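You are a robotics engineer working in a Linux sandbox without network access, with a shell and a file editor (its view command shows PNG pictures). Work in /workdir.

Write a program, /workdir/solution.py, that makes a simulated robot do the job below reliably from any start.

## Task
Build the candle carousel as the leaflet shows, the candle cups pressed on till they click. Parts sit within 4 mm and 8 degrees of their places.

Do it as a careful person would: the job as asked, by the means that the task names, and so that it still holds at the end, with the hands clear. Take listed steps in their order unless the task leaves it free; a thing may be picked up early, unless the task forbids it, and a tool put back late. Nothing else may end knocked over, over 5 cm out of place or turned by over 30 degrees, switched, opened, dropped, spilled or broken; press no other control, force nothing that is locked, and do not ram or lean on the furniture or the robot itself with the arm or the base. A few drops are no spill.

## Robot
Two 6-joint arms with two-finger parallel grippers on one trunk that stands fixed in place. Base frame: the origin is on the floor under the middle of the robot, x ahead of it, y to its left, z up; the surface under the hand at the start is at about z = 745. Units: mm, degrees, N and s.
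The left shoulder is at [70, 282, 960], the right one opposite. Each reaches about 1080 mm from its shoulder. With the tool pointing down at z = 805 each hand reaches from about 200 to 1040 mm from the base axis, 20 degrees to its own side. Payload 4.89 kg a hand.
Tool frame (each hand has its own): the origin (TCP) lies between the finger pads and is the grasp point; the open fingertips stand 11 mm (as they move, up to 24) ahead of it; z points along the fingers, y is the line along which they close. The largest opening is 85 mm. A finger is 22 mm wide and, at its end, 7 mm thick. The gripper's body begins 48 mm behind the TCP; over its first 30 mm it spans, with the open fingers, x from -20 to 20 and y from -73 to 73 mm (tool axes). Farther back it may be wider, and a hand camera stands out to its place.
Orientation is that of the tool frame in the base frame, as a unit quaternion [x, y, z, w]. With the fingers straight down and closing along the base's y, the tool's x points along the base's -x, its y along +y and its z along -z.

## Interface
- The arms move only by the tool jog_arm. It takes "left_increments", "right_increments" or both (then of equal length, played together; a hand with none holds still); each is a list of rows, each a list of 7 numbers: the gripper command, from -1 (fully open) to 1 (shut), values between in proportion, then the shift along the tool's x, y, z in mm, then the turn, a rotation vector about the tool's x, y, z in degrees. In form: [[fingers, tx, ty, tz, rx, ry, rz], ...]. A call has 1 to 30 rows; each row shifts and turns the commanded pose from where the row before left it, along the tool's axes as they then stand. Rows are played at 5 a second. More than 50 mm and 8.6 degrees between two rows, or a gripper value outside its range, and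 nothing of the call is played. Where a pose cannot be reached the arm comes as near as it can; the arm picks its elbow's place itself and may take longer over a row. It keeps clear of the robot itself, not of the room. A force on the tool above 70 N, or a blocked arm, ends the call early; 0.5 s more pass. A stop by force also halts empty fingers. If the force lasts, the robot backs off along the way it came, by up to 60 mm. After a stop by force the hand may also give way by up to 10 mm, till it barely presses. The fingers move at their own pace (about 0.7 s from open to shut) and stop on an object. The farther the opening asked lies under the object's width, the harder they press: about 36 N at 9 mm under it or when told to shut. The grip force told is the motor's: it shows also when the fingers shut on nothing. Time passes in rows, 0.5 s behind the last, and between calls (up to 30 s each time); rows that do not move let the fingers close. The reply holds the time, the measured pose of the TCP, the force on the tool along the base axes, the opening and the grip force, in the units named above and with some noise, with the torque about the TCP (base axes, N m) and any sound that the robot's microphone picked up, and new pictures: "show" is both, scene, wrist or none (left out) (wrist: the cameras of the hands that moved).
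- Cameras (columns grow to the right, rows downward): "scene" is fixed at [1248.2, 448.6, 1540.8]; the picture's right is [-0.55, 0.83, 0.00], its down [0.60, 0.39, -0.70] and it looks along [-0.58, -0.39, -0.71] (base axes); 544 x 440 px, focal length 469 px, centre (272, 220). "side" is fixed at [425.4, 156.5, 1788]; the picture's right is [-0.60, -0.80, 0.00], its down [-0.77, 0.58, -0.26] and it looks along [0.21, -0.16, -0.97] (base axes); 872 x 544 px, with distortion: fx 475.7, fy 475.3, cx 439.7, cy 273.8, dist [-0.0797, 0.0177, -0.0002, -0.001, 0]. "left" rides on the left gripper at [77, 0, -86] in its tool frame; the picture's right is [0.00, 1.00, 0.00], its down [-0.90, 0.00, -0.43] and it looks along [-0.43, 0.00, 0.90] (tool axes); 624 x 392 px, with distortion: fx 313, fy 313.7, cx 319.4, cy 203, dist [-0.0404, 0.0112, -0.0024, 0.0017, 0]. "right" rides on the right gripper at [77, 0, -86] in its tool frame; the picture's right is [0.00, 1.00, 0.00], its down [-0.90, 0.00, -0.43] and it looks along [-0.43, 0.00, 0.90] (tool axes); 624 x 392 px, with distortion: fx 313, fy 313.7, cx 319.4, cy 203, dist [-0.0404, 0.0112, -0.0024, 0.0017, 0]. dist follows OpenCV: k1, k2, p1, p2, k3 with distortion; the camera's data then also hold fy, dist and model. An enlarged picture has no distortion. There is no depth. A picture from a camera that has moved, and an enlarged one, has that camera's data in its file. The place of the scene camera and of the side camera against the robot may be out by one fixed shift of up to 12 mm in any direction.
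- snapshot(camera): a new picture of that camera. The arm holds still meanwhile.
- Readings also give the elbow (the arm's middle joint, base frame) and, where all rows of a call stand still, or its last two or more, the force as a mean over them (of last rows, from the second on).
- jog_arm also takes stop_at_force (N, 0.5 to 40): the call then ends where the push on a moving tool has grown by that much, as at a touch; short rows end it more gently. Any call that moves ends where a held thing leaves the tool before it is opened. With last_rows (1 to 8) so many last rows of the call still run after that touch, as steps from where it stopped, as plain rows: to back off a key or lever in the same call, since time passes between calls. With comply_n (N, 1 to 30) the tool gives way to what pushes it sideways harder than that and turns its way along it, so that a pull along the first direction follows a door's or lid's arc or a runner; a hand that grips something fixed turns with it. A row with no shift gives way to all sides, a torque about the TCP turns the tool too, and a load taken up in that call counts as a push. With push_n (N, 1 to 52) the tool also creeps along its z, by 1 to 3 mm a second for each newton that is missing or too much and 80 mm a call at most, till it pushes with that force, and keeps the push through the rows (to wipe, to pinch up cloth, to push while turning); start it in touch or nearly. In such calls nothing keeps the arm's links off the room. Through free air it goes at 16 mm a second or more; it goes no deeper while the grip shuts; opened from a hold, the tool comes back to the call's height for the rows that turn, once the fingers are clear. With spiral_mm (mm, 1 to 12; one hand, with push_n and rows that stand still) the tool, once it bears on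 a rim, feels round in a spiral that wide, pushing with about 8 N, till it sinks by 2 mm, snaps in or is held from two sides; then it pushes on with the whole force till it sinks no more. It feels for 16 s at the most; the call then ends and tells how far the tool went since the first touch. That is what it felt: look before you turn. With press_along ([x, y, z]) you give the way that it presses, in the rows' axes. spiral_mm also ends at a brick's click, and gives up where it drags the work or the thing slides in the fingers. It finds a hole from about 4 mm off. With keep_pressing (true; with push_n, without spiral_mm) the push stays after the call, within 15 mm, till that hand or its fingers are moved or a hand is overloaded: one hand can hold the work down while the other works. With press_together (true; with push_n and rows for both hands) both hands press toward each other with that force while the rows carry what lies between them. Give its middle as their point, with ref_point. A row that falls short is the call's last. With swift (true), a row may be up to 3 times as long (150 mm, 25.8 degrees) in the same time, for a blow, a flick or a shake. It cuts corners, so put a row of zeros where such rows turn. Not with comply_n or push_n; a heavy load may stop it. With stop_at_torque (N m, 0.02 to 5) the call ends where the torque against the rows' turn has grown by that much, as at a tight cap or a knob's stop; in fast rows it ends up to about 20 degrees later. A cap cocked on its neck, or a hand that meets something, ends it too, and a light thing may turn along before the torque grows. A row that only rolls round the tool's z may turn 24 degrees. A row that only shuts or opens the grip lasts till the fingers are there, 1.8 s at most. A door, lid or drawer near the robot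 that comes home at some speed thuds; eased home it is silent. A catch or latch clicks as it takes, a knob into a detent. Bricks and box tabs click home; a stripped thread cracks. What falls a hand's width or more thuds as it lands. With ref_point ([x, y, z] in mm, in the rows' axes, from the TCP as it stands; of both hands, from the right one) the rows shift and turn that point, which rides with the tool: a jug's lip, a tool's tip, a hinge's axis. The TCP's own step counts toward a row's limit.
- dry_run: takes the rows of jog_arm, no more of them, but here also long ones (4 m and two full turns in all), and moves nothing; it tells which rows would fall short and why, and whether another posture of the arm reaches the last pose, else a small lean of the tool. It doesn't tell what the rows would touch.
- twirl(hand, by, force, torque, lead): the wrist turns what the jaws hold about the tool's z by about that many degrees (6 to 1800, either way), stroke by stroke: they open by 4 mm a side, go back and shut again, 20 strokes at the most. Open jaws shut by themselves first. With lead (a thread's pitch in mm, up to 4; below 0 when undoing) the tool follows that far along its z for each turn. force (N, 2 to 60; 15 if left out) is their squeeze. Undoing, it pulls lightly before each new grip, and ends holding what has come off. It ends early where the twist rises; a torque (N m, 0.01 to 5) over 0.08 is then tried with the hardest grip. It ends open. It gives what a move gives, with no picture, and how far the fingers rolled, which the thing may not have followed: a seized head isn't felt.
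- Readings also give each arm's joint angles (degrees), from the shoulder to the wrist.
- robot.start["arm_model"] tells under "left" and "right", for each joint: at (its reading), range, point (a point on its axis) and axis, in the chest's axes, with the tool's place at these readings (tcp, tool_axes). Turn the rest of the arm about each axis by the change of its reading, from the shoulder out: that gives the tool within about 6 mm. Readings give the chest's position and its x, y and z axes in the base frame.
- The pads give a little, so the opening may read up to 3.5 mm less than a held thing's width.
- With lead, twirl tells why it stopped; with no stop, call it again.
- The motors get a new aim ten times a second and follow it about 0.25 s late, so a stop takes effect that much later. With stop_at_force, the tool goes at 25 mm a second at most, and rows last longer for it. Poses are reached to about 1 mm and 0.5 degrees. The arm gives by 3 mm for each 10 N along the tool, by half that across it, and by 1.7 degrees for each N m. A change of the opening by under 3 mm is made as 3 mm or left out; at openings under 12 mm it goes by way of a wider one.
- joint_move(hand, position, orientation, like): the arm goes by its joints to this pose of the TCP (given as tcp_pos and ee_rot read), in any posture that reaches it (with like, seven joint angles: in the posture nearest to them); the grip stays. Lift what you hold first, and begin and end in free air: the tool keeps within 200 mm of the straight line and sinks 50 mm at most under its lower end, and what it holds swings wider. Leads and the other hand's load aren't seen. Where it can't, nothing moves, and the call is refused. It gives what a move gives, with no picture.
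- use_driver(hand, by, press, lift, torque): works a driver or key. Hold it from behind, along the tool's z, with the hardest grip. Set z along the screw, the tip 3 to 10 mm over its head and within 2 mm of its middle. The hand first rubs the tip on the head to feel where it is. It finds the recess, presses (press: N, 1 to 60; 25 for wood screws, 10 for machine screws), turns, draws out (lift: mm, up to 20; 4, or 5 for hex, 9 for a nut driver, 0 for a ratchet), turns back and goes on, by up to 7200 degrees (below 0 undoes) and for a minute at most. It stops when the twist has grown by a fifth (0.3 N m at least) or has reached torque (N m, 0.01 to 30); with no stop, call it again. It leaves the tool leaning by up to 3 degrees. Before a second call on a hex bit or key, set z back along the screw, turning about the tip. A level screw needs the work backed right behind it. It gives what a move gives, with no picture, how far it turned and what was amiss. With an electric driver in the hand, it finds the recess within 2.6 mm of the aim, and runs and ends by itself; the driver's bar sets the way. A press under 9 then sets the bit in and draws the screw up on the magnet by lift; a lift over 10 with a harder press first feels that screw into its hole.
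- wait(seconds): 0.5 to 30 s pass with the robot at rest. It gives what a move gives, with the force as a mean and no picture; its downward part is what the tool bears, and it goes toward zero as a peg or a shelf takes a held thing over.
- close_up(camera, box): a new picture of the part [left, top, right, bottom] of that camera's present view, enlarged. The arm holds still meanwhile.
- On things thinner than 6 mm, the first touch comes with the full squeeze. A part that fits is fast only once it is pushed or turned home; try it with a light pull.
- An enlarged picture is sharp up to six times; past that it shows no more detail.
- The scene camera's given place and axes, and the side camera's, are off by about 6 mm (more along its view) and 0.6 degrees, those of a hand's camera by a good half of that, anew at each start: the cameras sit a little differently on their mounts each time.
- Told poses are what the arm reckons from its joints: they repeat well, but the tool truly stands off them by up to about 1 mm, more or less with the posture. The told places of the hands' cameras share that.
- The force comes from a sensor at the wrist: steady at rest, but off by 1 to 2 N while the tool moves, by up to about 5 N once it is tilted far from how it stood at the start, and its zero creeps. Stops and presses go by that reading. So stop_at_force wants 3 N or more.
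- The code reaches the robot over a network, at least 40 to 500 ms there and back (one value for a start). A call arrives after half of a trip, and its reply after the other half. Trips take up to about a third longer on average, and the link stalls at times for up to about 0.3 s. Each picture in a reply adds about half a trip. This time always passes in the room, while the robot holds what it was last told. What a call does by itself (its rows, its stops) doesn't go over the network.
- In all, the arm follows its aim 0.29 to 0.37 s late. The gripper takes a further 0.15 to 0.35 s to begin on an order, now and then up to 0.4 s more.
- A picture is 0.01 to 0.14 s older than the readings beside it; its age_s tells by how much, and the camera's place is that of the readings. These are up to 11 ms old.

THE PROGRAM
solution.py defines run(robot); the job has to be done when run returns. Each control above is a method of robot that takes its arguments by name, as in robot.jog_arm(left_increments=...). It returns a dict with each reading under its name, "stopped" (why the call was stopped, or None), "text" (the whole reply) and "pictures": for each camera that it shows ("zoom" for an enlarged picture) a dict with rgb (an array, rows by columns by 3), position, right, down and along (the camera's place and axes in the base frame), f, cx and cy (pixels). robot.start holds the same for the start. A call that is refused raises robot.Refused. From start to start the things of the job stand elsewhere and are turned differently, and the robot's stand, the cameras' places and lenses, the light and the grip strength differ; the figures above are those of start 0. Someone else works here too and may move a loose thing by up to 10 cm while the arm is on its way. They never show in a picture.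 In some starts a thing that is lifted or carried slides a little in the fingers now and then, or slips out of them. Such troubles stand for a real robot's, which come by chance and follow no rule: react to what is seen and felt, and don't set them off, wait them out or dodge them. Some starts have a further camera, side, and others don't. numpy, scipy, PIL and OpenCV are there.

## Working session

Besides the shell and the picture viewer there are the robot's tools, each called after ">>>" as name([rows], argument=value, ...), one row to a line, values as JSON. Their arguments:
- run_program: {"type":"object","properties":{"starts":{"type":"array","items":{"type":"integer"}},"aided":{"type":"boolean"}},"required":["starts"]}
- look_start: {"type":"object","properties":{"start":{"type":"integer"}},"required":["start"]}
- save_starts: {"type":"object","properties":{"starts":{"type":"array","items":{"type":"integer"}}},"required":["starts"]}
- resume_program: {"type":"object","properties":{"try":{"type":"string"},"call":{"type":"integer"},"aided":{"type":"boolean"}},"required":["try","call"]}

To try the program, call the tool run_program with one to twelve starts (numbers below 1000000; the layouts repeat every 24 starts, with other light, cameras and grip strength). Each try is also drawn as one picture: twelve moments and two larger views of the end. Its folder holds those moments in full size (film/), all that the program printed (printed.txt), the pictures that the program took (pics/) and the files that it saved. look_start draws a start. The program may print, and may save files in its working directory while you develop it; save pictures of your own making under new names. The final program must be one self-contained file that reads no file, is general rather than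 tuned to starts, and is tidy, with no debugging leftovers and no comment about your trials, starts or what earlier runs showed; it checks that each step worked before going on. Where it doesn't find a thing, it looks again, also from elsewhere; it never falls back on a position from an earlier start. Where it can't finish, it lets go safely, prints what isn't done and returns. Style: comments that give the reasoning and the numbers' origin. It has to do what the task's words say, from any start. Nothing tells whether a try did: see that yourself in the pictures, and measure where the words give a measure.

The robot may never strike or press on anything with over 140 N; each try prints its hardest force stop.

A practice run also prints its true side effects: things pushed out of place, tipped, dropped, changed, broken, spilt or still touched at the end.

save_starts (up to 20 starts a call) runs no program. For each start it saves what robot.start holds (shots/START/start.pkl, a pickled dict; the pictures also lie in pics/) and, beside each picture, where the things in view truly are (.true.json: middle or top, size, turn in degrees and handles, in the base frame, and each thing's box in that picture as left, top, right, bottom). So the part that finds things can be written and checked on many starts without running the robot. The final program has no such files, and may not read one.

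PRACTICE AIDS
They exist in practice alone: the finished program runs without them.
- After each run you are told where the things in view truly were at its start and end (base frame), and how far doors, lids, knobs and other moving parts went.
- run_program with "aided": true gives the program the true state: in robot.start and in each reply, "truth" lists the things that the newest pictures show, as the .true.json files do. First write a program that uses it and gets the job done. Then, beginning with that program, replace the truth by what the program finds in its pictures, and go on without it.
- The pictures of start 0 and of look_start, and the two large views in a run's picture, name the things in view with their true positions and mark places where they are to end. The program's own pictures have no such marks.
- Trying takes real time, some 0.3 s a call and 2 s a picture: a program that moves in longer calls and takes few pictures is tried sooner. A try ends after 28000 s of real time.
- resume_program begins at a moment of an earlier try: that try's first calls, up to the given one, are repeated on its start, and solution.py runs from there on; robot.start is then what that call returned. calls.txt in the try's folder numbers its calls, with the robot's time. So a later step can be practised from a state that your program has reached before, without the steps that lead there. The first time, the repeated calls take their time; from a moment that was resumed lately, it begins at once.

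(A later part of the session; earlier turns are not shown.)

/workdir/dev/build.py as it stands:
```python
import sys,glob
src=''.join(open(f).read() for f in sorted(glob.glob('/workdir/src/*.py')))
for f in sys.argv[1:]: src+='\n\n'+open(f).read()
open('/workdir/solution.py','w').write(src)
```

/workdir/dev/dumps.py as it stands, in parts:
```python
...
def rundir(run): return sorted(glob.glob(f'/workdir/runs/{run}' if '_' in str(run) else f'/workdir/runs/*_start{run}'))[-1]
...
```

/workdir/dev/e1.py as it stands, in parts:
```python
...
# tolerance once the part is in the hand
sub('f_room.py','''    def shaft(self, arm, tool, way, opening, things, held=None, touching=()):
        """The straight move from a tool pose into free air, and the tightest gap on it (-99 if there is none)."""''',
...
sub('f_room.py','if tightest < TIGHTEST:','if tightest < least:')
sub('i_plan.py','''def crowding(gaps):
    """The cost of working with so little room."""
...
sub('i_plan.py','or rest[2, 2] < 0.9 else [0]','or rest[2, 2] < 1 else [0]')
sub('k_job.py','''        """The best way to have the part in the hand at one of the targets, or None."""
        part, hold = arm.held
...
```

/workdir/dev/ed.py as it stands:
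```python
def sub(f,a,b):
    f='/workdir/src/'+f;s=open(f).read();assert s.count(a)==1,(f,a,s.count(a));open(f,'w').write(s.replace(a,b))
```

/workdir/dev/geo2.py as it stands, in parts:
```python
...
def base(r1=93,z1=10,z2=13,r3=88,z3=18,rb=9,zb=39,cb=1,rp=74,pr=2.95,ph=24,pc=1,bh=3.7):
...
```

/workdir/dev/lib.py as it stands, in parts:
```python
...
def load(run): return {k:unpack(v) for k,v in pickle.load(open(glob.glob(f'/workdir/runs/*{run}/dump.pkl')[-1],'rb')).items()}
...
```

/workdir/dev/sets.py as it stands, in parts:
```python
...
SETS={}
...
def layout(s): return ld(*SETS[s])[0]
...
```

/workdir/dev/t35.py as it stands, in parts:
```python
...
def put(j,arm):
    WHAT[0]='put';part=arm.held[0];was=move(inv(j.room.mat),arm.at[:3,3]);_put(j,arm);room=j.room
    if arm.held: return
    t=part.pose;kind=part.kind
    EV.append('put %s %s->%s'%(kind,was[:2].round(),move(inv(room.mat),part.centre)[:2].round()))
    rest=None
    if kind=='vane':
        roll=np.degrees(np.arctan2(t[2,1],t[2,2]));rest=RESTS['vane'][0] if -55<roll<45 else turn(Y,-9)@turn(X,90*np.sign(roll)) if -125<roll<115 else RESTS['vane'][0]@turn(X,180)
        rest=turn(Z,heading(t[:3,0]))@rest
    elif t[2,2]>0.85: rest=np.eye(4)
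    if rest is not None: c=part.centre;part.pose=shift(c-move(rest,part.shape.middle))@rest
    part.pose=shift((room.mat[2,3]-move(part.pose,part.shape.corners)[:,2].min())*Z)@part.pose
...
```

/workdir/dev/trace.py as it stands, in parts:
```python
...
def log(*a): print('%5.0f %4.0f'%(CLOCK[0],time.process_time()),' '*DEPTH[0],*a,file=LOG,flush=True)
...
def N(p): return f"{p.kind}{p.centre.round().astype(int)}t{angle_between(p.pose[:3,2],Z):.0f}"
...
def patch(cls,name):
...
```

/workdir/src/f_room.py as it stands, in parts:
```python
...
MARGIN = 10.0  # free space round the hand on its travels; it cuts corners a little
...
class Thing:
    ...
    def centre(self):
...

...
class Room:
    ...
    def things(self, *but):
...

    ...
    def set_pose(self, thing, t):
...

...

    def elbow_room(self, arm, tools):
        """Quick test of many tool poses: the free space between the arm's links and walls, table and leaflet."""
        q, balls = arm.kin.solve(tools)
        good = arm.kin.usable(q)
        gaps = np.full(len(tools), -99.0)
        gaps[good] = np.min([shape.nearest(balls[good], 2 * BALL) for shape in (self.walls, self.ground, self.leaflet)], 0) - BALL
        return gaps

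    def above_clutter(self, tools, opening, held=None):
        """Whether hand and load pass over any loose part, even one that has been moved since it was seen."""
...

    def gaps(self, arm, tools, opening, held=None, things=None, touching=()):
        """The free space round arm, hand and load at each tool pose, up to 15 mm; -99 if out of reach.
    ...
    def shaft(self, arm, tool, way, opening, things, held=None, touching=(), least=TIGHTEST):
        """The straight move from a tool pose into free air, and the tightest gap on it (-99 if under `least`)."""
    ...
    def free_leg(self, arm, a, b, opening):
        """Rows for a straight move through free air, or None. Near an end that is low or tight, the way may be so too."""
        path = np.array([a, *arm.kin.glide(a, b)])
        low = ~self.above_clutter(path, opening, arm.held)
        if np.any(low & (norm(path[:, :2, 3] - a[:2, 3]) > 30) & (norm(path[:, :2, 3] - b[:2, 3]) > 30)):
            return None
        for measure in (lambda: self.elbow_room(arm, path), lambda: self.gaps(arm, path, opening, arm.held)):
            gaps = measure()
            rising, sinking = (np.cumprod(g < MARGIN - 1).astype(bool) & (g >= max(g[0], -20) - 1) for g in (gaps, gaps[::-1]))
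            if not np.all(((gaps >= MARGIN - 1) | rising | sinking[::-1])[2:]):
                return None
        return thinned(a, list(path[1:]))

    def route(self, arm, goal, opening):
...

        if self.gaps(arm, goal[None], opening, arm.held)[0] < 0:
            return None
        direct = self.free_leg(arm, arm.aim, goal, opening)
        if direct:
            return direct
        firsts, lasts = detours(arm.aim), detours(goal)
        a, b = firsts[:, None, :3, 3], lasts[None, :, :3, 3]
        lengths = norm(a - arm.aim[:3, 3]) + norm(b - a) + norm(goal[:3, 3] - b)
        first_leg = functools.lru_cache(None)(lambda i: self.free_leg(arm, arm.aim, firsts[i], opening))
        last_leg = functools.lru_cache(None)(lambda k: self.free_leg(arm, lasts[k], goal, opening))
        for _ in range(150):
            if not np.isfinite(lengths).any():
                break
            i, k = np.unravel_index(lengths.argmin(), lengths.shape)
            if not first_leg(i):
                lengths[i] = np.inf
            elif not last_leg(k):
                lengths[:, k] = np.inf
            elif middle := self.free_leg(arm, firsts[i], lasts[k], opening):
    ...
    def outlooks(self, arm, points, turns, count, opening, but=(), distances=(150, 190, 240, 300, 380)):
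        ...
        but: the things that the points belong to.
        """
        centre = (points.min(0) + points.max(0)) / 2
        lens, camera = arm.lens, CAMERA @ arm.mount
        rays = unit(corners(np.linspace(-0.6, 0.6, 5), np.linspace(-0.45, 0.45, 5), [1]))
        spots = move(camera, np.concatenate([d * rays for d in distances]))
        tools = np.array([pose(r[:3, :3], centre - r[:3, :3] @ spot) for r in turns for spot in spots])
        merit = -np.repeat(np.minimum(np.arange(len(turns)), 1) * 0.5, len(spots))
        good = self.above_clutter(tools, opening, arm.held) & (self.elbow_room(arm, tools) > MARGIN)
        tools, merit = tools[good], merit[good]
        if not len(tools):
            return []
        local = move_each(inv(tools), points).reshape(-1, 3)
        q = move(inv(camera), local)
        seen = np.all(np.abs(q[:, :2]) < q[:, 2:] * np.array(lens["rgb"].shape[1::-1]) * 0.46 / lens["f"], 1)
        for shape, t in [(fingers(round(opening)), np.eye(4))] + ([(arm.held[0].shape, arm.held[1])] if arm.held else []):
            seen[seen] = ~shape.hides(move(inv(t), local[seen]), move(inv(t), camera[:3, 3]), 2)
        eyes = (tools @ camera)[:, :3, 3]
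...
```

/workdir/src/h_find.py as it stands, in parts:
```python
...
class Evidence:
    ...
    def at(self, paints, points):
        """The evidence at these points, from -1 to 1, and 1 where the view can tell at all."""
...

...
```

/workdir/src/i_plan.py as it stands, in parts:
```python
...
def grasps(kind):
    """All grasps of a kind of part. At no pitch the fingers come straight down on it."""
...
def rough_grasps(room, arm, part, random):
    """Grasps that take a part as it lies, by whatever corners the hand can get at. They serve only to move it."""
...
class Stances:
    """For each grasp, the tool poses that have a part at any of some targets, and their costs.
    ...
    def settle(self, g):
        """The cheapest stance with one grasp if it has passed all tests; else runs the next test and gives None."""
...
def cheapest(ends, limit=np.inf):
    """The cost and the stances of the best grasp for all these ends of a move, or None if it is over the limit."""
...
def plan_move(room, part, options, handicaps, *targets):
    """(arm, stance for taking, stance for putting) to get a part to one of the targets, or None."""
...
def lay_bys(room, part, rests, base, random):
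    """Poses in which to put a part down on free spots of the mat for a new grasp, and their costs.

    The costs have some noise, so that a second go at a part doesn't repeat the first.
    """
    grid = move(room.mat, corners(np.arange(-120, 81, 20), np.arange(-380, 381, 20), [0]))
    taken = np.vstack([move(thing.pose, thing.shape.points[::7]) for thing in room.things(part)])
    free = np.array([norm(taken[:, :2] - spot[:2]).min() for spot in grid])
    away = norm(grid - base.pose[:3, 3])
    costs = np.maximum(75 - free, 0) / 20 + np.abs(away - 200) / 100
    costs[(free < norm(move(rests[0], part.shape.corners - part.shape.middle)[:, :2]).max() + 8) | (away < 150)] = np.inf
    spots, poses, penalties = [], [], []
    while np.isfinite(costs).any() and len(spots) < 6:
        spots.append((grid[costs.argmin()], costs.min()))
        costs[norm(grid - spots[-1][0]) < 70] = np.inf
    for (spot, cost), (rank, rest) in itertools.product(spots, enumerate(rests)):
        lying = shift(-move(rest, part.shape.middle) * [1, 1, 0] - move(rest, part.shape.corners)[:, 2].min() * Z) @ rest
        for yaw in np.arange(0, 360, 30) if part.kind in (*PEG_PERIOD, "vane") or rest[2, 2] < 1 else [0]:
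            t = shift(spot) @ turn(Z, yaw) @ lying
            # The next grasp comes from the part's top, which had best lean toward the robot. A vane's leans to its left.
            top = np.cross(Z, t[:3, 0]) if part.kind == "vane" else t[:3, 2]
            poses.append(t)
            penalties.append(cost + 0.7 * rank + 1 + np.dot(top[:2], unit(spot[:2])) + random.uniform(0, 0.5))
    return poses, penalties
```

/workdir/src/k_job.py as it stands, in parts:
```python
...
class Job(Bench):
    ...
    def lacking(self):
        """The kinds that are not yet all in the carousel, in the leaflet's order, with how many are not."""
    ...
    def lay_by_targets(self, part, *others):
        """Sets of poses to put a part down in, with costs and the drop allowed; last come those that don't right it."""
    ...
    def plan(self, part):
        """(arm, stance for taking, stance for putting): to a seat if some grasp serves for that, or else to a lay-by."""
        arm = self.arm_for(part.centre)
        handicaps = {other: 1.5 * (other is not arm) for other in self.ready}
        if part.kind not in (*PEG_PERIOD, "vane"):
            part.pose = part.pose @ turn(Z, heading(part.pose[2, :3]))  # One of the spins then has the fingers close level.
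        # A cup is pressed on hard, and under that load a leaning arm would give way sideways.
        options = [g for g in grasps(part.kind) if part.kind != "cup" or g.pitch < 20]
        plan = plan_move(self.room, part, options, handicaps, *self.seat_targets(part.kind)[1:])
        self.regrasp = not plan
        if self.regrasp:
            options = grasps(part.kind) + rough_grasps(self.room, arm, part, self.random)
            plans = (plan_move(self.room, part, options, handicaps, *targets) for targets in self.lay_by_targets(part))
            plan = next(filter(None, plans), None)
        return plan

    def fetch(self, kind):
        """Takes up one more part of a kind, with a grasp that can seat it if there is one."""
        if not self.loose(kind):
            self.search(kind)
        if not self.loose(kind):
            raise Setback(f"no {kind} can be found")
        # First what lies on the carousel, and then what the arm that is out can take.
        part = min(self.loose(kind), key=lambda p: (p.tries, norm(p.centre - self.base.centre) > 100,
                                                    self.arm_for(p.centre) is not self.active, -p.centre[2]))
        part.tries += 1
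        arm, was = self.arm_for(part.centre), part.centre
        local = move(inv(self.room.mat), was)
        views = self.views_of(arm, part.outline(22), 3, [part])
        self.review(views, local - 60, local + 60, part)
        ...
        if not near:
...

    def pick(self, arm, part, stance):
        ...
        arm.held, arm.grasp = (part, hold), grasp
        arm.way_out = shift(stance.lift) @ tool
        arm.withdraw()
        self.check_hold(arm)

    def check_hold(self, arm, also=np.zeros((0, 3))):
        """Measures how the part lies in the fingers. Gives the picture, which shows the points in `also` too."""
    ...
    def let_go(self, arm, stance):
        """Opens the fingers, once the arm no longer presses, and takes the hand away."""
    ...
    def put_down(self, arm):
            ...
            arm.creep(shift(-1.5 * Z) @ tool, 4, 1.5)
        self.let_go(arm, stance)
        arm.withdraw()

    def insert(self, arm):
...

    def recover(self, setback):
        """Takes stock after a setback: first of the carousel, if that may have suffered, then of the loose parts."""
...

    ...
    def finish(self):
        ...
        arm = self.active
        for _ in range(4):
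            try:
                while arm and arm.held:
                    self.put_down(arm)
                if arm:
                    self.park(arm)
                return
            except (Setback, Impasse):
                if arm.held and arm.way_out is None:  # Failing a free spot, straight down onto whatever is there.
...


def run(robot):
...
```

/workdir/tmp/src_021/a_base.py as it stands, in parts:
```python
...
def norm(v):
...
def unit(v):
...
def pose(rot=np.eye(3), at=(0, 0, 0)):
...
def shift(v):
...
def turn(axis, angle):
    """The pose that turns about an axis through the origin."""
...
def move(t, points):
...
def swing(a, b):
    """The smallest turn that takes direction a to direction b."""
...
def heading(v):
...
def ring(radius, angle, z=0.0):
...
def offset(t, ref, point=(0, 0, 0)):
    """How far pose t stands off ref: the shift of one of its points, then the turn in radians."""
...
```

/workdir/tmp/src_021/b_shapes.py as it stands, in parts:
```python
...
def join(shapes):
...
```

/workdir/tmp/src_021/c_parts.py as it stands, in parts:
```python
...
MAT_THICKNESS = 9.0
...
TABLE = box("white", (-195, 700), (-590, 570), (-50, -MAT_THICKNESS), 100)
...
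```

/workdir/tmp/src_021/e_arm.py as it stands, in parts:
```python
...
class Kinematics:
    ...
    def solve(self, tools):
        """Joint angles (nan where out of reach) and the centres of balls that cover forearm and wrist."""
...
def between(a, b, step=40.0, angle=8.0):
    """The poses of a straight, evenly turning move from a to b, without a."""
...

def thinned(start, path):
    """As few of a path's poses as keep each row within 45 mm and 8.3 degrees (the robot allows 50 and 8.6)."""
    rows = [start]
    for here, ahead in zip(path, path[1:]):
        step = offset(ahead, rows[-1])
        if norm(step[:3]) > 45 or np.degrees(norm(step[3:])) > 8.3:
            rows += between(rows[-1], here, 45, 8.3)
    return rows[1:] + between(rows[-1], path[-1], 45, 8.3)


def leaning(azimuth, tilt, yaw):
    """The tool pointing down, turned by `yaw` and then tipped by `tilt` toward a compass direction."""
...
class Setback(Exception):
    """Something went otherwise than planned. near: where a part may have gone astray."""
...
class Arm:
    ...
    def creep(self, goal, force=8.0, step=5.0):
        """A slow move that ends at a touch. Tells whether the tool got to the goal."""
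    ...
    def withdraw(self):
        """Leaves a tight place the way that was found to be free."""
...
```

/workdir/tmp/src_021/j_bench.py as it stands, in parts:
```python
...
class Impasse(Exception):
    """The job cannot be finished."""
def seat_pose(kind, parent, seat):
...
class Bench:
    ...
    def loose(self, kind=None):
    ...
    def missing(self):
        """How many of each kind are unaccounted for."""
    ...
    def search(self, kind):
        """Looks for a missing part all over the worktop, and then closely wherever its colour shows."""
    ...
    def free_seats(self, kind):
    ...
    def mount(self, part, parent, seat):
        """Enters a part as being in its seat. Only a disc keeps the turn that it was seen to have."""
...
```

```bash
cd /workdir/dev && export OMP_NUM_THREADS=1 OPENBLAS_NUM_THREADS=1 && cp -r ../src ../tmp/src_022 && cat > /tmp/e.py <<'EOF'
from ed import sub
sub('f_room.py','''    def elbow_room(self, arm, tools):''','''    def exposure(self, points):
        """How easily a part let fall at these points would go over the table's front edge: 1 at the edge, 0 from 150 mm in."""
        return np.maximum(1 - (move(inv(self.mat), points)[..., 0] - TABLE.low[0]) / 150, 0)

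    def elbow_room(self, arm, tools):''')
sub('f_room.py','''        return thinned(a, list(path[1:]))''','''        return thinned(a, list(path[1:]), 30 if arm.held else 45)''')
sub('f_room.py','''        lengths = norm(a - arm.aim[:3, 3]) + norm(b - a) + norm(goal[:3, 3] - b)
''','''        lengths = norm(a - arm.aim[:3, 3]) + norm(b - a) + norm(goal[:3, 3] - b)
        if arm.held:
            lengths += 300 * (self.exposure(a) + self.exposure(b))
''')
sub('f_room.py','''        good = self.above_clutter(tools, opening, arm.held) & (self.elbow_room(arm, tools) > MARGIN)
        tools, merit''','''        if arm.held:
            merit -= 2.5 * self.exposure(tools[:, :3, 3])
        good = self.above_clutter(tools, opening, arm.held) & (self.elbow_room(arm, tools) > MARGIN)
        tools, merit''')
sub('e_arm.py','''def thinned(start, path):
    """As few of a path's poses as keep each row within 45 mm and 8.3 degrees (the robot allows 50 and 8.6)."""
    rows = [start]
    for here, ahead in zip(path, path[1:]):
        step = offset(ahead, rows[-1])
        if norm(step[:3]) > 45 or np.degrees(norm(step[3:])) > 8.3:
            rows += between(rows[-1], here, 45, 8.3)
    return rows[1:] + between(rows[-1], path[-1], 45, 8.3)
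''','''def thinned(start, path, stride):
    """As few of a path's poses as keep each row within `stride` mm and 8.3 degrees (the robot allows 50 and 8.6)."""
    rows = [start]
    for here, ahead in zip(path, path[1:]):
        step = offset(ahead, rows[-1])
        if norm(step[:3]) > stride or np.degrees(norm(step[3:])) > 8.3:
            rows += between(rows[-1], here, stride, 8.3)
    return rows[1:] + between(rows[-1], path[-1], stride, 8.3)
''')
sub('i_plan.py','''    costs = np.maximum(75 - free, 0) / 20 + np.abs(away - 200) / 100
''','''    costs = np.maximum(60 - free, 0) / 15 + np.abs(away - 220) / 200 + norm(grid - part.centre) / 250 + 4 * room.exposure(grid)
''')
sub('i_plan.py','len(spots) < 6:','len(spots) < 8:')
sub('k_job.py','''        arm.way_out = shift(stance.lift) @ tool
        arm.withdraw()
        self.check_hold(arm)
''','''        self.lift(arm, shift(stance.lift) @ tool)
        self.check_hold(arm)

    def lift(self, arm, top):
        """Raises a part into free air. Near the table's edge it goes slantwise toward the mat, if there is room."""
        arm.way_out = top
        if self.room.exposure(top[:3, 3]) > 0.5:
            clear = shift((MAT_THICKNESS + 5) * Z) @ arm.aim
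            for slant in (1.5, 0.7):
                way, gap = self.room.shaft(arm, clear, unit(Z + slant * self.room.mat[:3, 0]), arm.opening,
                                           self.room.things(), arm.held, least=4)
                if gap > 0 and arm.creep(clear, 15):
                    arm.way_out = shift(way) @ clear
                    break
        arm.withdraw()
''')
EOF
PYTHONPATH=. python3 /tmp/e.py && (timeout 560 python3 t35.py 0 5 7 10 13 > ../tmp/o1.txt 2>&1 &  timeout 560 python3 t35.py 6 11 15 18 21 > ../tmp/o2.txt 2>&1; wait); cat ../tmp/o1.txt ../tmp/o2.txt
```

```text
0 loaded 13101 mm, risk 415 (lift 56 insert 352 put 7), min edge 86, rows 2575, 44s | put cup [-90. 357.]->[-20. 300.] ; put vane [ 166. -138.]->[ -40. -220.] ; put vane [ -68. -236.]->[ -40. -220.]
5 loaded 11366 mm, risk 274 (lift 26 insert 248 put 0), min edge 114, rows 2318, 30s | put candle [167. 314.]->[-20. 320.]
7 loaded 12244 mm, risk 358 (lift 66 insert 291 put 1), min edge 97, rows 2432, 34s | put vane [  96. -162.]->[ -40. -220.]
10 loaded 12017 mm, risk 461 (lift 100 insert 361 put 0), min edge 82, rows 2332, 31s | 
13 loaded 13451 mm, risk 421 (lift 39 insert 379 put 3), min edge 107, rows 2574, 40s | put vane [ 149. -196.]->[ -40. -200.] ; put vane [ 27. 272.]->[-20. 320.]
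6 loaded 14010 mm, risk 424 (lift 34 insert 387 put 3), min edge 103, rows 2370, 40s | put vane [ 176. -255.]->[ -40. -220.]
11 loaded 14070 mm, risk 568 (lift 69 insert 469 put 30), min edge 77, rows 2682, 45s | put cup [-90. -90.]->[ -40. -220.] ; put vane [ 111. -220.]->[ -40. -220.] ; put vane [-122.  413.]->[ -0. 380.] ; put vane [-28. 363.]->[-20. 320.]
15 loaded 13618 mm, risk 407 (lift 31 insert 361 put 15), min edge 90, rows 2729, 39s | put tree [ 190. -256.]->[ -40. -240.] ; put vane [  70. -384.]->[ -20. -260.] ; put vane [-71. 205.]->[-40. 320.]
18 loaded 13110 mm, risk 413 (lift 75 insert 331 put 7), min edge 83, rows 2749, 40s | put vane [ 168. -285.]->[ -20. -260.] ; put vane [ 67. 127.]->[-20. 320.] ; put vane [179. 291.]->[-20. 320.]
21 loaded 12071 mm, risk 362 (lift 39 insert 318 put 6), min edge 106, rows 2600, 40s | Setback: a candle lies where no grasp gets at it. ; put candle [171. 105.]->[ -40. -200.] ; put vane [-54. 301.]->[-40. 320.] ; put vane [ 60. 378.]->[ 80. 360.]
```

```bash
cd /workdir/dev && export OMP_NUM_THREADS=1 OPENBLAS_NUM_THREADS=1 && cat > t36.py <<'EOF'
from dumps import *
for rd in sys.argv[1:]:
    out=[]
    for f in sorted(glob.glob(rundir(rd)+'/d*_fetch.pkl')):
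        S=pickle.load(open(f,'rb'))['state'];base=S['parts'][0][1];n=sum(p[2] is not None for p in S['parts'])
        sp=[p for p in S['parts'] if p[0]=='spindle' and p[2] is not None];hub=[p for p in S['parts'] if p[0]=='hub' and p[2] is not None]
        if sp: out.append('%d:%s%s'%(n,(move(sp[0][1],[0,0,140])-base[:3,3])[:2].round(1),'h%s'%(move(hub[0][1],[0,0,40])-base[:3,3])[:2].round(1) if hub else ''))
    print(rd,' '.join(out).replace('  ',' ').replace('[ ','['))
EOF
python3 t36.py 022_start218 022_start219 022_start223 022_start227 022_start228 022_start229; tail -12 ../runs/022_start227/log.txt | cut -c1-150; cat ../runs/022_start227/printed.txt; ls ../runs/022_start227 | grep -v pkl
```

```text
022_start218 4:[-0.5 0. ] 5:[-0.1 -0.1] 6:[-0.1 -0.1] 7:[-0.1 -0.1] 8:[-0.1 -0.1] 9:[-0.1 -0.1] 10:[-0.1 -0.1] 11:[-0.1 -0.1] 12:[0.3 -0.3]h[1. 1.6] 13:[0.3 -0.3]h[3.6 -0.7] 14:[0.3 -0.3]h[3.8 1.2] 15:[0.3 -0.3]h[3.7 1.6] 16:[0.3 -0.3]h[3.4 0.3] 16:[0.3 -0.3]h[3.4 0.3] 17:[0.3 -0.3]h[3.5 -1.1] 18:[0.3 -0.3]h[1.7 -1. ]
022_start219 4:[0.3 -3.2] 5:[1.3 -2. ] 6:[1.3 -2. ] 7:[1.3 -2. ] 8:[1.3 -2. ] 9:[1.3 -2. ] 10:[1.3 -2. ] 11:[1.3 -2. ] 12:[0.3 -0.3]h[0.8 -0.3] 13:[0.3 -0.3]h[2.1 -1.5] 14:[0.3 -0.3]h[2.9 -0.2] 15:[0.3 -0.3]h[3.2 -2.3] 16:[0.3 -0.3]h[4.1 -0.1] 17:[0.3 -0.3]h[3.2 1. ] 17:[0.3 -0.3]h[3.2 1. ] 18:[0.3 -0.3]h[2.8 -0.5]
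022_start223 4:[0. -0.3] 5:[0.8 1.5] 6:[0.8 1.5] 7:[0.8 1.5] 8:[0.8 1.5] 9:[0.8 1.5] 10:[0.8 1.5] 11:[0.8 1.5] 12:[0.5 0.5]h[1.7 0.1] 13:[0.5 0.5]h[3.9 -1. ] 14:[0.5 0.5]h[3.3 -3.1] 14:[0.5 0.5]h[3.3 -3.1] 15:[0.5 0.5]h[3.6 -2.6] 16:[0.5 0.5]h[3.6 -1.3] 17:[0.5 0.5]h[3.9 0.1] 18:[0.5 0.5]h[2.9 -0.2]
022_start227 4:[-0.4 0.2] 5:[0.4 -0.4] 6:[0.4 -0.4] 7:[0.4 -0.4] 8:[0.4 -0.4] 9:[0.4 -0.4] 10:[0.4 -0.4] 10:[0.4 -0.4] 11:[0.4 -0.4] 12:[1. 0.5]h[1.2 0.1] 13:[1. 0.5]h[3.1 -2.6] 14:[1. 0.5]h[2.6 -3.2] 14:[1. 0.5]h[2.6 -3.2] 15:[1. 0.5]h[4. -2.5] 15:[1. 0.5]h[4. -2.5] 16:[1. 0.5]h[3.6 -2.9] 17:[1. 0.5]h[4.2 -0.1] 18:[1. 0.5]h[3.4 -0.3]
022_start228 4:[-0.2 0.3] 5:[-2.2 1.9] 6:[-2.2 1.9] 7:[-2.2 1.9] 8:[-2.2 1.9] 9:[-2.2 1.9] 10:[-2.2 1.9] 11:[-2.2 1.9] 12:[0.4 0.8]h[1.4 1. ] 13:[0.4 0.8]h[3. -1.8] 14:[0.4 0.8]h[3.7 -1.4] 15:[0.4 0.8]h[3.2 0. ] 15:[0.4 0.8]h[3.2 0. ] 16:[0.4 0.8]h[4. -0.8] 17:[0.4 0.8]h[3.8 1.3] 18:[0.4 0.8]h[1.8 0.2]
022_start229 4:[0.3 -2.8] 5:[1.1 -2.1] 6:[1.1 -2.1] 7:[1.1 -2.1] 8:[1.1 -2.1] 9:[1.1 -2.1] 10:[1.1 -2.1] 11:[1.1 -2.1] 12:[1.7 -0.8]h[1.6 -0.5] 13:[1.7 -0.8]h[2.5 -2. ] 14:[1.7 -0.8]h[2.3 -3.2] 14:[1.7 -0.8]h[2.3 -3.2] 15:[1.7 -0.8]h[4.4 -2.5] 16:[1.7 -0.8]h[3.5 -1.8] 17:[1.7 -0.8]h[4.5 -0.7] 17:[1.7 -0.8]h[4.5 -0.7] 18:[1.7 -0.8]h[3. -1.1]
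 1610  172   sits candle True [-0.9 -0.5  0.1][-0.4  0.9  5.6]
 1610  175   follow hub True [-1.2  0.8 -0.  -0.  -0.5 -0.1] yaw -29 
 1610  176   sits hub True [ 0.7 -0.3 -0.1][ 0.8  0.8 -0.5]
 1610  177   sits vane True [-0.4 -0.2  0.6][-0.7  3.2 -0.2]
 1610  177   sits vane True [-0.4  0.2  0.9][-0.6  2.9  0. ]
 1610  178   sits vane True [-0.4 -0.2  0.1][-0.2  3.8 -0. ]
 1610  178   sits vane True [-0.3 -0.2  0.3][-0.   2.7  0.2]
 1610  178   sits vane True [-0.4 -0.2  0.4][-0.9  3.4  0.3]
 1610  179   sits vane True [-0.4  0.   0.8][-0.5  3.   0.2]
 1610  179   sits finial True [ 0.7  0.6 -0.2][ 1.  -1.  -5.5]
 1610  179  > finish 
 1630  179  END real 2697
The carousel is built.
calls.txt
film
film.png
log.txt
pics
printed.txt
solution.py
```

```bash
cd /workdir/dev && export OMP_NUM_THREADS=1 OPENBLAS_NUM_THREADS=1 && cat > t37.py <<'EOF'
from sets import *
j=layout(21);room=j.room
for a in j.arms:
    t=heading(room.mat[:3,3]-a.kin.shoulder)*.3;a.at=a.aim=shift(a.kin.shoulder*[1,1,0]+ring(370,t,1080))@leaning(0,0,t)
for kind in ('cup','spindle','turntable','tree'):
    while kind in j.lacking():
        p=j.loose(kind)[0];s=j.free_seats(kind)[0];j.mount(p,*s);room.set_pose(p,seat_pose(kind,*s))
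part=max(j.loose('candle'),key=lambda p:p.centre[0]);m=inv(room.mat)
print(N(part),(m@part.pose).round(2));print('leaflet',move(m,room.leaflet.corners).round())
print([(N(p),move(m,p.centre).round()) for p in room.things(part) if norm(p.centre-part.centre)<120])
arm=j.arms[0];part.pose = part.pose @ turn(Z, heading(part.pose[2, :3]))
for nm,opts in (('std',grasps('candle')),('rough',rough_grasps(room,arm,part,j.random))):
    S=Stances(room,arm,part,opts,[part.pose]);print(nm,len(opts),np.isfinite(S.totals).any(1).sum())
    n=0
    for g in np.argsort(S.totals.min(1)+[o.cost for o in opts])[:400]:
        for _ in range(30):
            if not np.isfinite(S.totals[g]).any(): break
            st=S.settle(g)
            if st: n+=1;print('  ok',opts[g].pitch.round(),opts[g].cost.round(1),S.totals[g].min().round(1),(m@st.tool)[:3,2].round(2),(m@st.tool)[:3,0].round(2));break
        if n>12: break
EOF
python3 t37.py; ls ../runs/021_start21/film | head -20
```

```text
candle[976  87 752]t90 [[ -0.01  -0.     1.   156.02]
 [  0.2    0.98   0.    96.19]
 [ -0.98   0.2   -0.01  -1.58]
 [  0.     0.     0.     1.  ]]
leaflet [[ 395. -194.    2.]
 [ 383. -204.    2.]
 [ 387. -193.   -9.]
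 [ 345. -186.  246.]
 [ 352. -188.  244.]
 [ 345. -199.  235.]
 [ 204. -165.    0.]
 [ 209. -166.   -9.]
 [ 213. -179.    0.]
 [ 412.  213.  244.]
 [ 405.  214.  246.]
 [ 409.  226.  235.]
 [ 455.  207.    2.]
 [ 445.  208.   -9.]
 [ 445.  221.    2.]
 [ 265.  236.    0.]
 [ 272.  234.   -9.]
 [ 279.  245.    0.]
 [ 356. -200.  211.]
 [ 387. -205.   35.]
 [ 237. -182.   -9.]
 [ 355. -200.   -9.]
 [ 219. -180.   29.]
 [ 327. -196.  217.]
 [ 355. -152.  255.]
 [ 405.  178.  255.]
 [ 254.  201.   -9.]
 [ 204. -129.   -9.]
 [ 391.  229.  217.]
 [ 283.  245.   29.]
 [ 402. -159.   -9.]
 [ 452.  171.   -9.]
 [ 451.  220.   35.]
 [ 420.  224.  211.]
 [ 311.  241.   -9.]
 [ 410.  226.   -9.]]
[]
std 250 0
rough 23 23
  ok 103.0 5.1 1.0 [ 0.21 -0.08 -0.97] [-0.98  0.05 -0.22]
  ok 116.0 6.1 0.5 [ 0.43  0.08 -0.9 ] [-0.9  -0.   -0.43]
  ok 115.0 6.5 0.1 [ 0.41 -0.05 -0.91] [-0.91 -0.09 -0.41]
  ok 115.0 5.9 1.1 [ 0.41 -0.05 -0.91] [0.91 0.09 0.41]
  ok 129.0 6.7 0.6 [ 0.63 -0.03 -0.78] [-0.78  0.04 -0.63]
  ok 116.0 6.1 1.3 [ 0.43  0.08 -0.9 ] [0.9  0.   0.43]
  ok 116.0 7.1 0.2 [ 0.43 -0.16 -0.89] [-0.89  0.12 -0.45]
  ok 103.0 6.2 1.2 [ 0.21 -0.08 -0.97] [-0.97 -0.12 -0.2 ]
  ok 103.0 5.1 2.4 [ 0.21 -0.08 -0.97] [ 0.98 -0.05  0.22]
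  ok 115.0 7.1 0.8 [ 0.41 -0.05 -0.91] [-0.9   0.14 -0.41]
  ok 129.0 7.2 1.5 [ 0.63 -0.03 -0.78] [-0.73  0.34 -0.6 ]
  ok 103.0 6.2 1.6 [ 0.21 -0.08 -0.97] [0.97 0.12 0.2 ]
  ok 115.0 7.7 0.6 [ 0.41  0.19 -0.89] [-0.87 -0.22 -0.45]
00_0s.png
01_54s.png
02_100s.png
03_162s.png
04_279s.png
05_387s.png
06_603s.png
07_788s.png
08_973s.png
09_1204s.png
10_1420s.png
11_1766s.png
```

```bash
cd /workdir/dev && export OMP_NUM_THREADS=1 OPENBLAS_NUM_THREADS=1 && head -10 t37.py > /tmp/x.py && cat >> /tmp/x.py <<'EOF'
arm=j.arms[0];part.pose = part.pose @ turn(Z, heading(part.pose[2, :3]))
for i in range(8):
    opts=rough_grasps(room,arm,part,j.random);S=Stances(room,arm,part,opts,[part.pose]);r=cheapest([S]) if opts else None
    print(len(opts),'take',r and r[0],[bool(plan_move(room,part,opts,{arm:0},*t)) for t in j.lay_by_targets(part)] if opts else '')
for tilt in (0,5,10,13,20,27):
    for yaw in (0,180):
        toward=heading(part.centre-arm.kin.shoulder);t=shift(part.centre+8*Z)@leaning(toward,tilt,yaw);q,b=arm.kin.solve(t[None]);print(tilt,yaw,q.round(),room.elbow_room(arm,t[None]),room.gaps(arm,t[None],24,things=[]))
EOF
cp /tmp/x.py t38.py; python3 t38.py
```

```text
candle[976  87 752]t90 [[ -0.01  -0.     1.   156.02]
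 [  0.2    0.98   0.    96.19]
 [ -0.98   0.2   -0.01  -1.58]
 [  0.     0.     0.     1.  ]]
leaflet [[ 395. -194.    2.]
 [ 383. -204.    2.]
 [ 387. -193.   -9.]
 [ 345. -186.  246.]
 [ 352. -188.  244.]
 [ 345. -199.  235.]
 [ 204. -165.    0.]
 [ 209. -166.   -9.]
 [ 213. -179.    0.]
 [ 412.  213.  244.]
 [ 405.  214.  246.]
 [ 409.  226.  235.]
 [ 455.  207.    2.]
 [ 445.  208.   -9.]
 [ 445.  221.    2.]
 [ 265.  236.    0.]
 [ 272.  234.   -9.]
 [ 279.  245.    0.]
 [ 356. -200.  211.]
 [ 387. -205.   35.]
 [ 237. -182.   -9.]
 [ 355. -200.   -9.]
 [ 219. -180.   29.]
 [ 327. -196.  217.]
 [ 355. -152.  255.]
 [ 405.  178.  255.]
 [ 254.  201.   -9.]
 [ 204. -129.   -9.]
 [ 391.  229.  217.]
 [ 283.  245.   29.]
 [ 402. -159.   -9.]
 [ 452.  171.   -9.]
 [ 451.  220.   35.]
 [ 420.  224.  211.]
 [ 311.  241.   -9.]
 [ 410.  226.   -9.]]
[]
23 take 6.160491451800626 [False, True]
28 take 6.729267003105783 [False, True]
23 take 6.162501565762419 [False, True]
19 take 6.400536780112505 [False, True]
23 take 6.334067382669351 [False, True]
19 take 6.077250716192162 [False, True]
25 take 6.701894095999045 [False, True]
25 take 6.238435924514995 [False, True]
0 0 [[12. nan nan nan 90. 12.]] [-99.] [-99.]
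0 180 [[  12.   nan   nan   nan   90. -168.]] [-99.] [-99.]
5 0 [[12. nan nan nan 89. 12.]] [-99.] [-99.]
5 180 [[  12.   nan   nan   nan   89. -168.]] [-99.] [-99.]
10 0 [[12. nan nan nan 89. 12.]] [-99.] [-99.]
10 180 [[  12.   nan   nan   nan   89. -168.]] [-99.] [-99.]
13 0 [[ 12.  83.  12. 108.  88.  12.]] [-99.] [-99.]
13 180 [[  12.   83.   12.  108.   88. -168.]] [-99.] [-99.]
20 0 [[ 11.  76.  31. 126.  87.  12.]] [45.] [-11.33]
20 180 [[  11.   76.   31.  126.   87. -168.]] [45.] [-11.33]
27 0 [[ 11.  73.  41. 140.  86.  12.]] [45.] [-12.02]
27 180 [[  11.   73.   41.  140.   86. -168.]] [45.] [-12.02]
```

```bash
cd /workdir/dev && export OMP_NUM_THREADS=1 OPENBLAS_NUM_THREADS=1 && cat > /tmp/e.py <<'EOF'
from ed import sub
sub('k_job.py','''            options = grasps(part.kind) + rough_grasps(self.room, arm, part, self.random)
''','''            options = sum((rough_grasps(self.room, other, part, self.random) for other in self.ready), grasps(part.kind))
''')
sub('k_job.py','''        if not self.loose(kind):
            self.search(kind)
        if not self.loose(kind):
            raise Setback(f"no {kind} can be found")
''','''        for _ in range(4):
            if not self.loose(kind):
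                self.search(kind)
        if kind not in self.lacking():  # It has turned up in its seat.
            return
        if not self.loose(kind):
            raise Impasse(f"a {kind} is nowhere to be found")
''')
sub('k_job.py','''        self.let_go(arm, stance)
        self.mount(part, parent, seat)
''','''        if part.kind == "finial":
            self.set_plumb(arm)
        self.let_go(arm, stance)
        self.mount(part, parent, seat)
''')
sub('k_job.py','''    def recover(self, setback):''','''    def set_plumb(self, arm):
        """Draws the finial over the base's middle: the spindle has play in its bush, and the first vanes made it lean."""
        t = arm.aim @ arm.held[1]
        plumb = pose((swing(t[:3, 2], Z) @ t)[:3, :3], [*self.base.pose[:2, 3], t[2, 3]])
        arm.creep(plumb @ inv(arm.held[1]), 5, 1)

    def recover(self, setback):''')
EOF
PYTHONPATH=. python3 /tmp/e.py && (timeout 570 python3 t35.py 21 1 2 3 4 8 9 12 > ../tmp/o1.txt 2>&1 &  timeout 570 python3 t35.py 14 16 17 19 20 22 23 > ../tmp/o2.txt 2>&1; wait); cat ../tmp/o1.txt ../tmp/o2.txt
```

```text
21 loaded 12089 mm, risk 375 (lift 39 insert 318 put 19), min edge 106, rows 2582, 44s | put candle [169.  94.]->[ -40. -200.] ; put vane [-54. 301.]->[-40. 320.] ; put vane [ 60. 379.]->[ 80. 360.]
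1 loaded 12775 mm, risk 408 (lift 20 insert 378 put 10), min edge 86, rows 2531, 47s | put vane [  72. -135.]->[ -40. -220.] ; put vane [ 63. 126.]->[-40. 320.] ; put vane [162. 252.]->[-20. 320.]
2 loaded 12484 mm, risk 308 (lift 23 insert 280 put 5), min edge 84, rows 2603, 46s | put vane [ 40. 151.]->[-20. 320.] ; put vane [138. 254.]->[-20. 320.]
3 loaded 12683 mm, risk 451 (lift 48 insert 399 put 4), min edge 79, rows 2368, 31s | put vane [127. 341.]->[-20. 320.]
4 loaded 13478 mm, risk 373 (lift 41 insert 325 put 8), min edge 84, rows 2861, 53s | put cup [172. 293.]->[-20. 300.] ; put cup [-35. 300.]->[-20. 300.] ; put vane [ 72. 371.]->[-40. 320.] ; put vane [-51. 291.]->[-40. 320.] ; put vane [-51. 291.]->[-40. 320.]
8 loaded 11256 mm, risk 354 (lift 63 insert 291 put 0), min edge 34, rows 2266, 32s | 
9 loaded 12295 mm, risk 299 (lift 20 insert 265 put 14), min edge 91, rows 2607, 38s | put tree [-106. -452.]->[ -40. -220.] ; put vane [ 107. -167.]->[ -40. -220.] ; put vane [ -56. -248.]->[ -40. -220.]
12 loaded 11752 mm, risk 321 (lift 45 insert 275 put 1), min edge 122, rows 2489, 31s | put vane [-27. 403.]->[-20. 320.]
14 loaded 13139 mm, risk 362 (lift 37 insert 312 put 14), min edge 84, rows 2781, 62s | put tree [165. -53.]->[ -60. -200.] ; put vane [ -5. 132.]->[-20. 320.] ; put finial [ 174. -276.]->[ -40. -220.]
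16 loaded 12187 mm, risk 356 (lift 37 insert 318 put 1), min edge 79, rows 2474, 35s | put tree [ 191. -303.]->[  40. -360.]
17 loaded 12430 mm, risk 359 (lift 39 insert 314 put 6), min edge 103, rows 2335, 35s | put vane [-73. 106.]->[-40. 320.]
19 loaded 12110 mm, risk 337 (lift 30 insert 306 put 0), min edge 90, rows 2359, 34s | put vane [168. 249.]->[-20. 320.]
20 loaded 12515 mm, risk 334 (lift 27 insert 305 put 2), min edge 97, rows 2594, 38s | put tree [ -30. -454.]->[ -20. -240.] ; put candle [171. -40.]->[ -20. -220.]
22 loaded 12086 mm, risk 389 (lift 43 insert 346 put 0), min edge 81, rows 2285, 32s | views 1/2 held candle
23 loaded 12710 mm, risk 377 (lift 24 insert 352 put 1), min edge 105, rows 2672, 35s | put candle [174. 242.]->[-40. 320.] ; put vane [170. 332.]->[-20. 320.]
```

```bash
cd /workdir/dev && export OMP_NUM_THREADS=1 OPENBLAS_NUM_THREADS=1 && cat > /tmp/e.py <<'EOF'
from ed import sub
sub('k_job.py','''            if not self.loose(kind):
                self.search(kind)
        if kind not in self.lacking():  # It has turned up in its seat.
            return
''','''            if kind in self.missing() and not self.loose(kind):
                self.search(kind)
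        if kind not in self.lacking():  # It has turned up in its seat.
            return
''')
EOF
PYTHONPATH=. python3 /tmp/e.py; cat > x7.py <<'EOF'
# ---- practice only: let go of parts on purpose, to test the recovery
RND=[None];DROP=[None];RATE=0.22
@patch(Job,'pick')
def _(old,j,arm,part,stance):
    if RND[0] is None: RND[0]=np.random.default_rng(int(abs(j.base.pose[0,3]*1000))%100000)
    DROP[0]=RND[0].uniform(30,650) if RND[0].random()<RATE else None
    return old(j,arm,part,stance)
@patch(Arm,'jog')
def _(old,a,path,opening=None,**k):
    if not a.held or DROP[0] is None: return old(a,path,opening,**k)
    pts=np.array([t[:3,3] for t in [a.aim,*path]]);run=np.cumsum(norm(np.diff(pts,axis=0)))
    if run[-1]<DROP[0]:
        DROP[0]-=run[-1];return old(a,path,opening,**k)
    n=max(int(np.searchsorted(run,DROP[0]))-2,0);DROP[0]=None
    if n and not old(a,path[:n],opening,**k): return False
    lost,a.held=a.held[0],None
    old(a,path[n:n+4],a.opening+10,**k);old(a,[a.aim]*3);old(a,[a.aim]*3,0)
    log('INJECTED',lost.kind,a.at[:3,3])
    raise Setback(f"a {lost.kind} has slipped out of the fingers", a.at[:3, 3])
EOF
cd .. && python3 dev/build.py dev/trace.py dev/x7.py && python3 -c "import solution" && rm -f log.txt
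```

```text
(no output)
```

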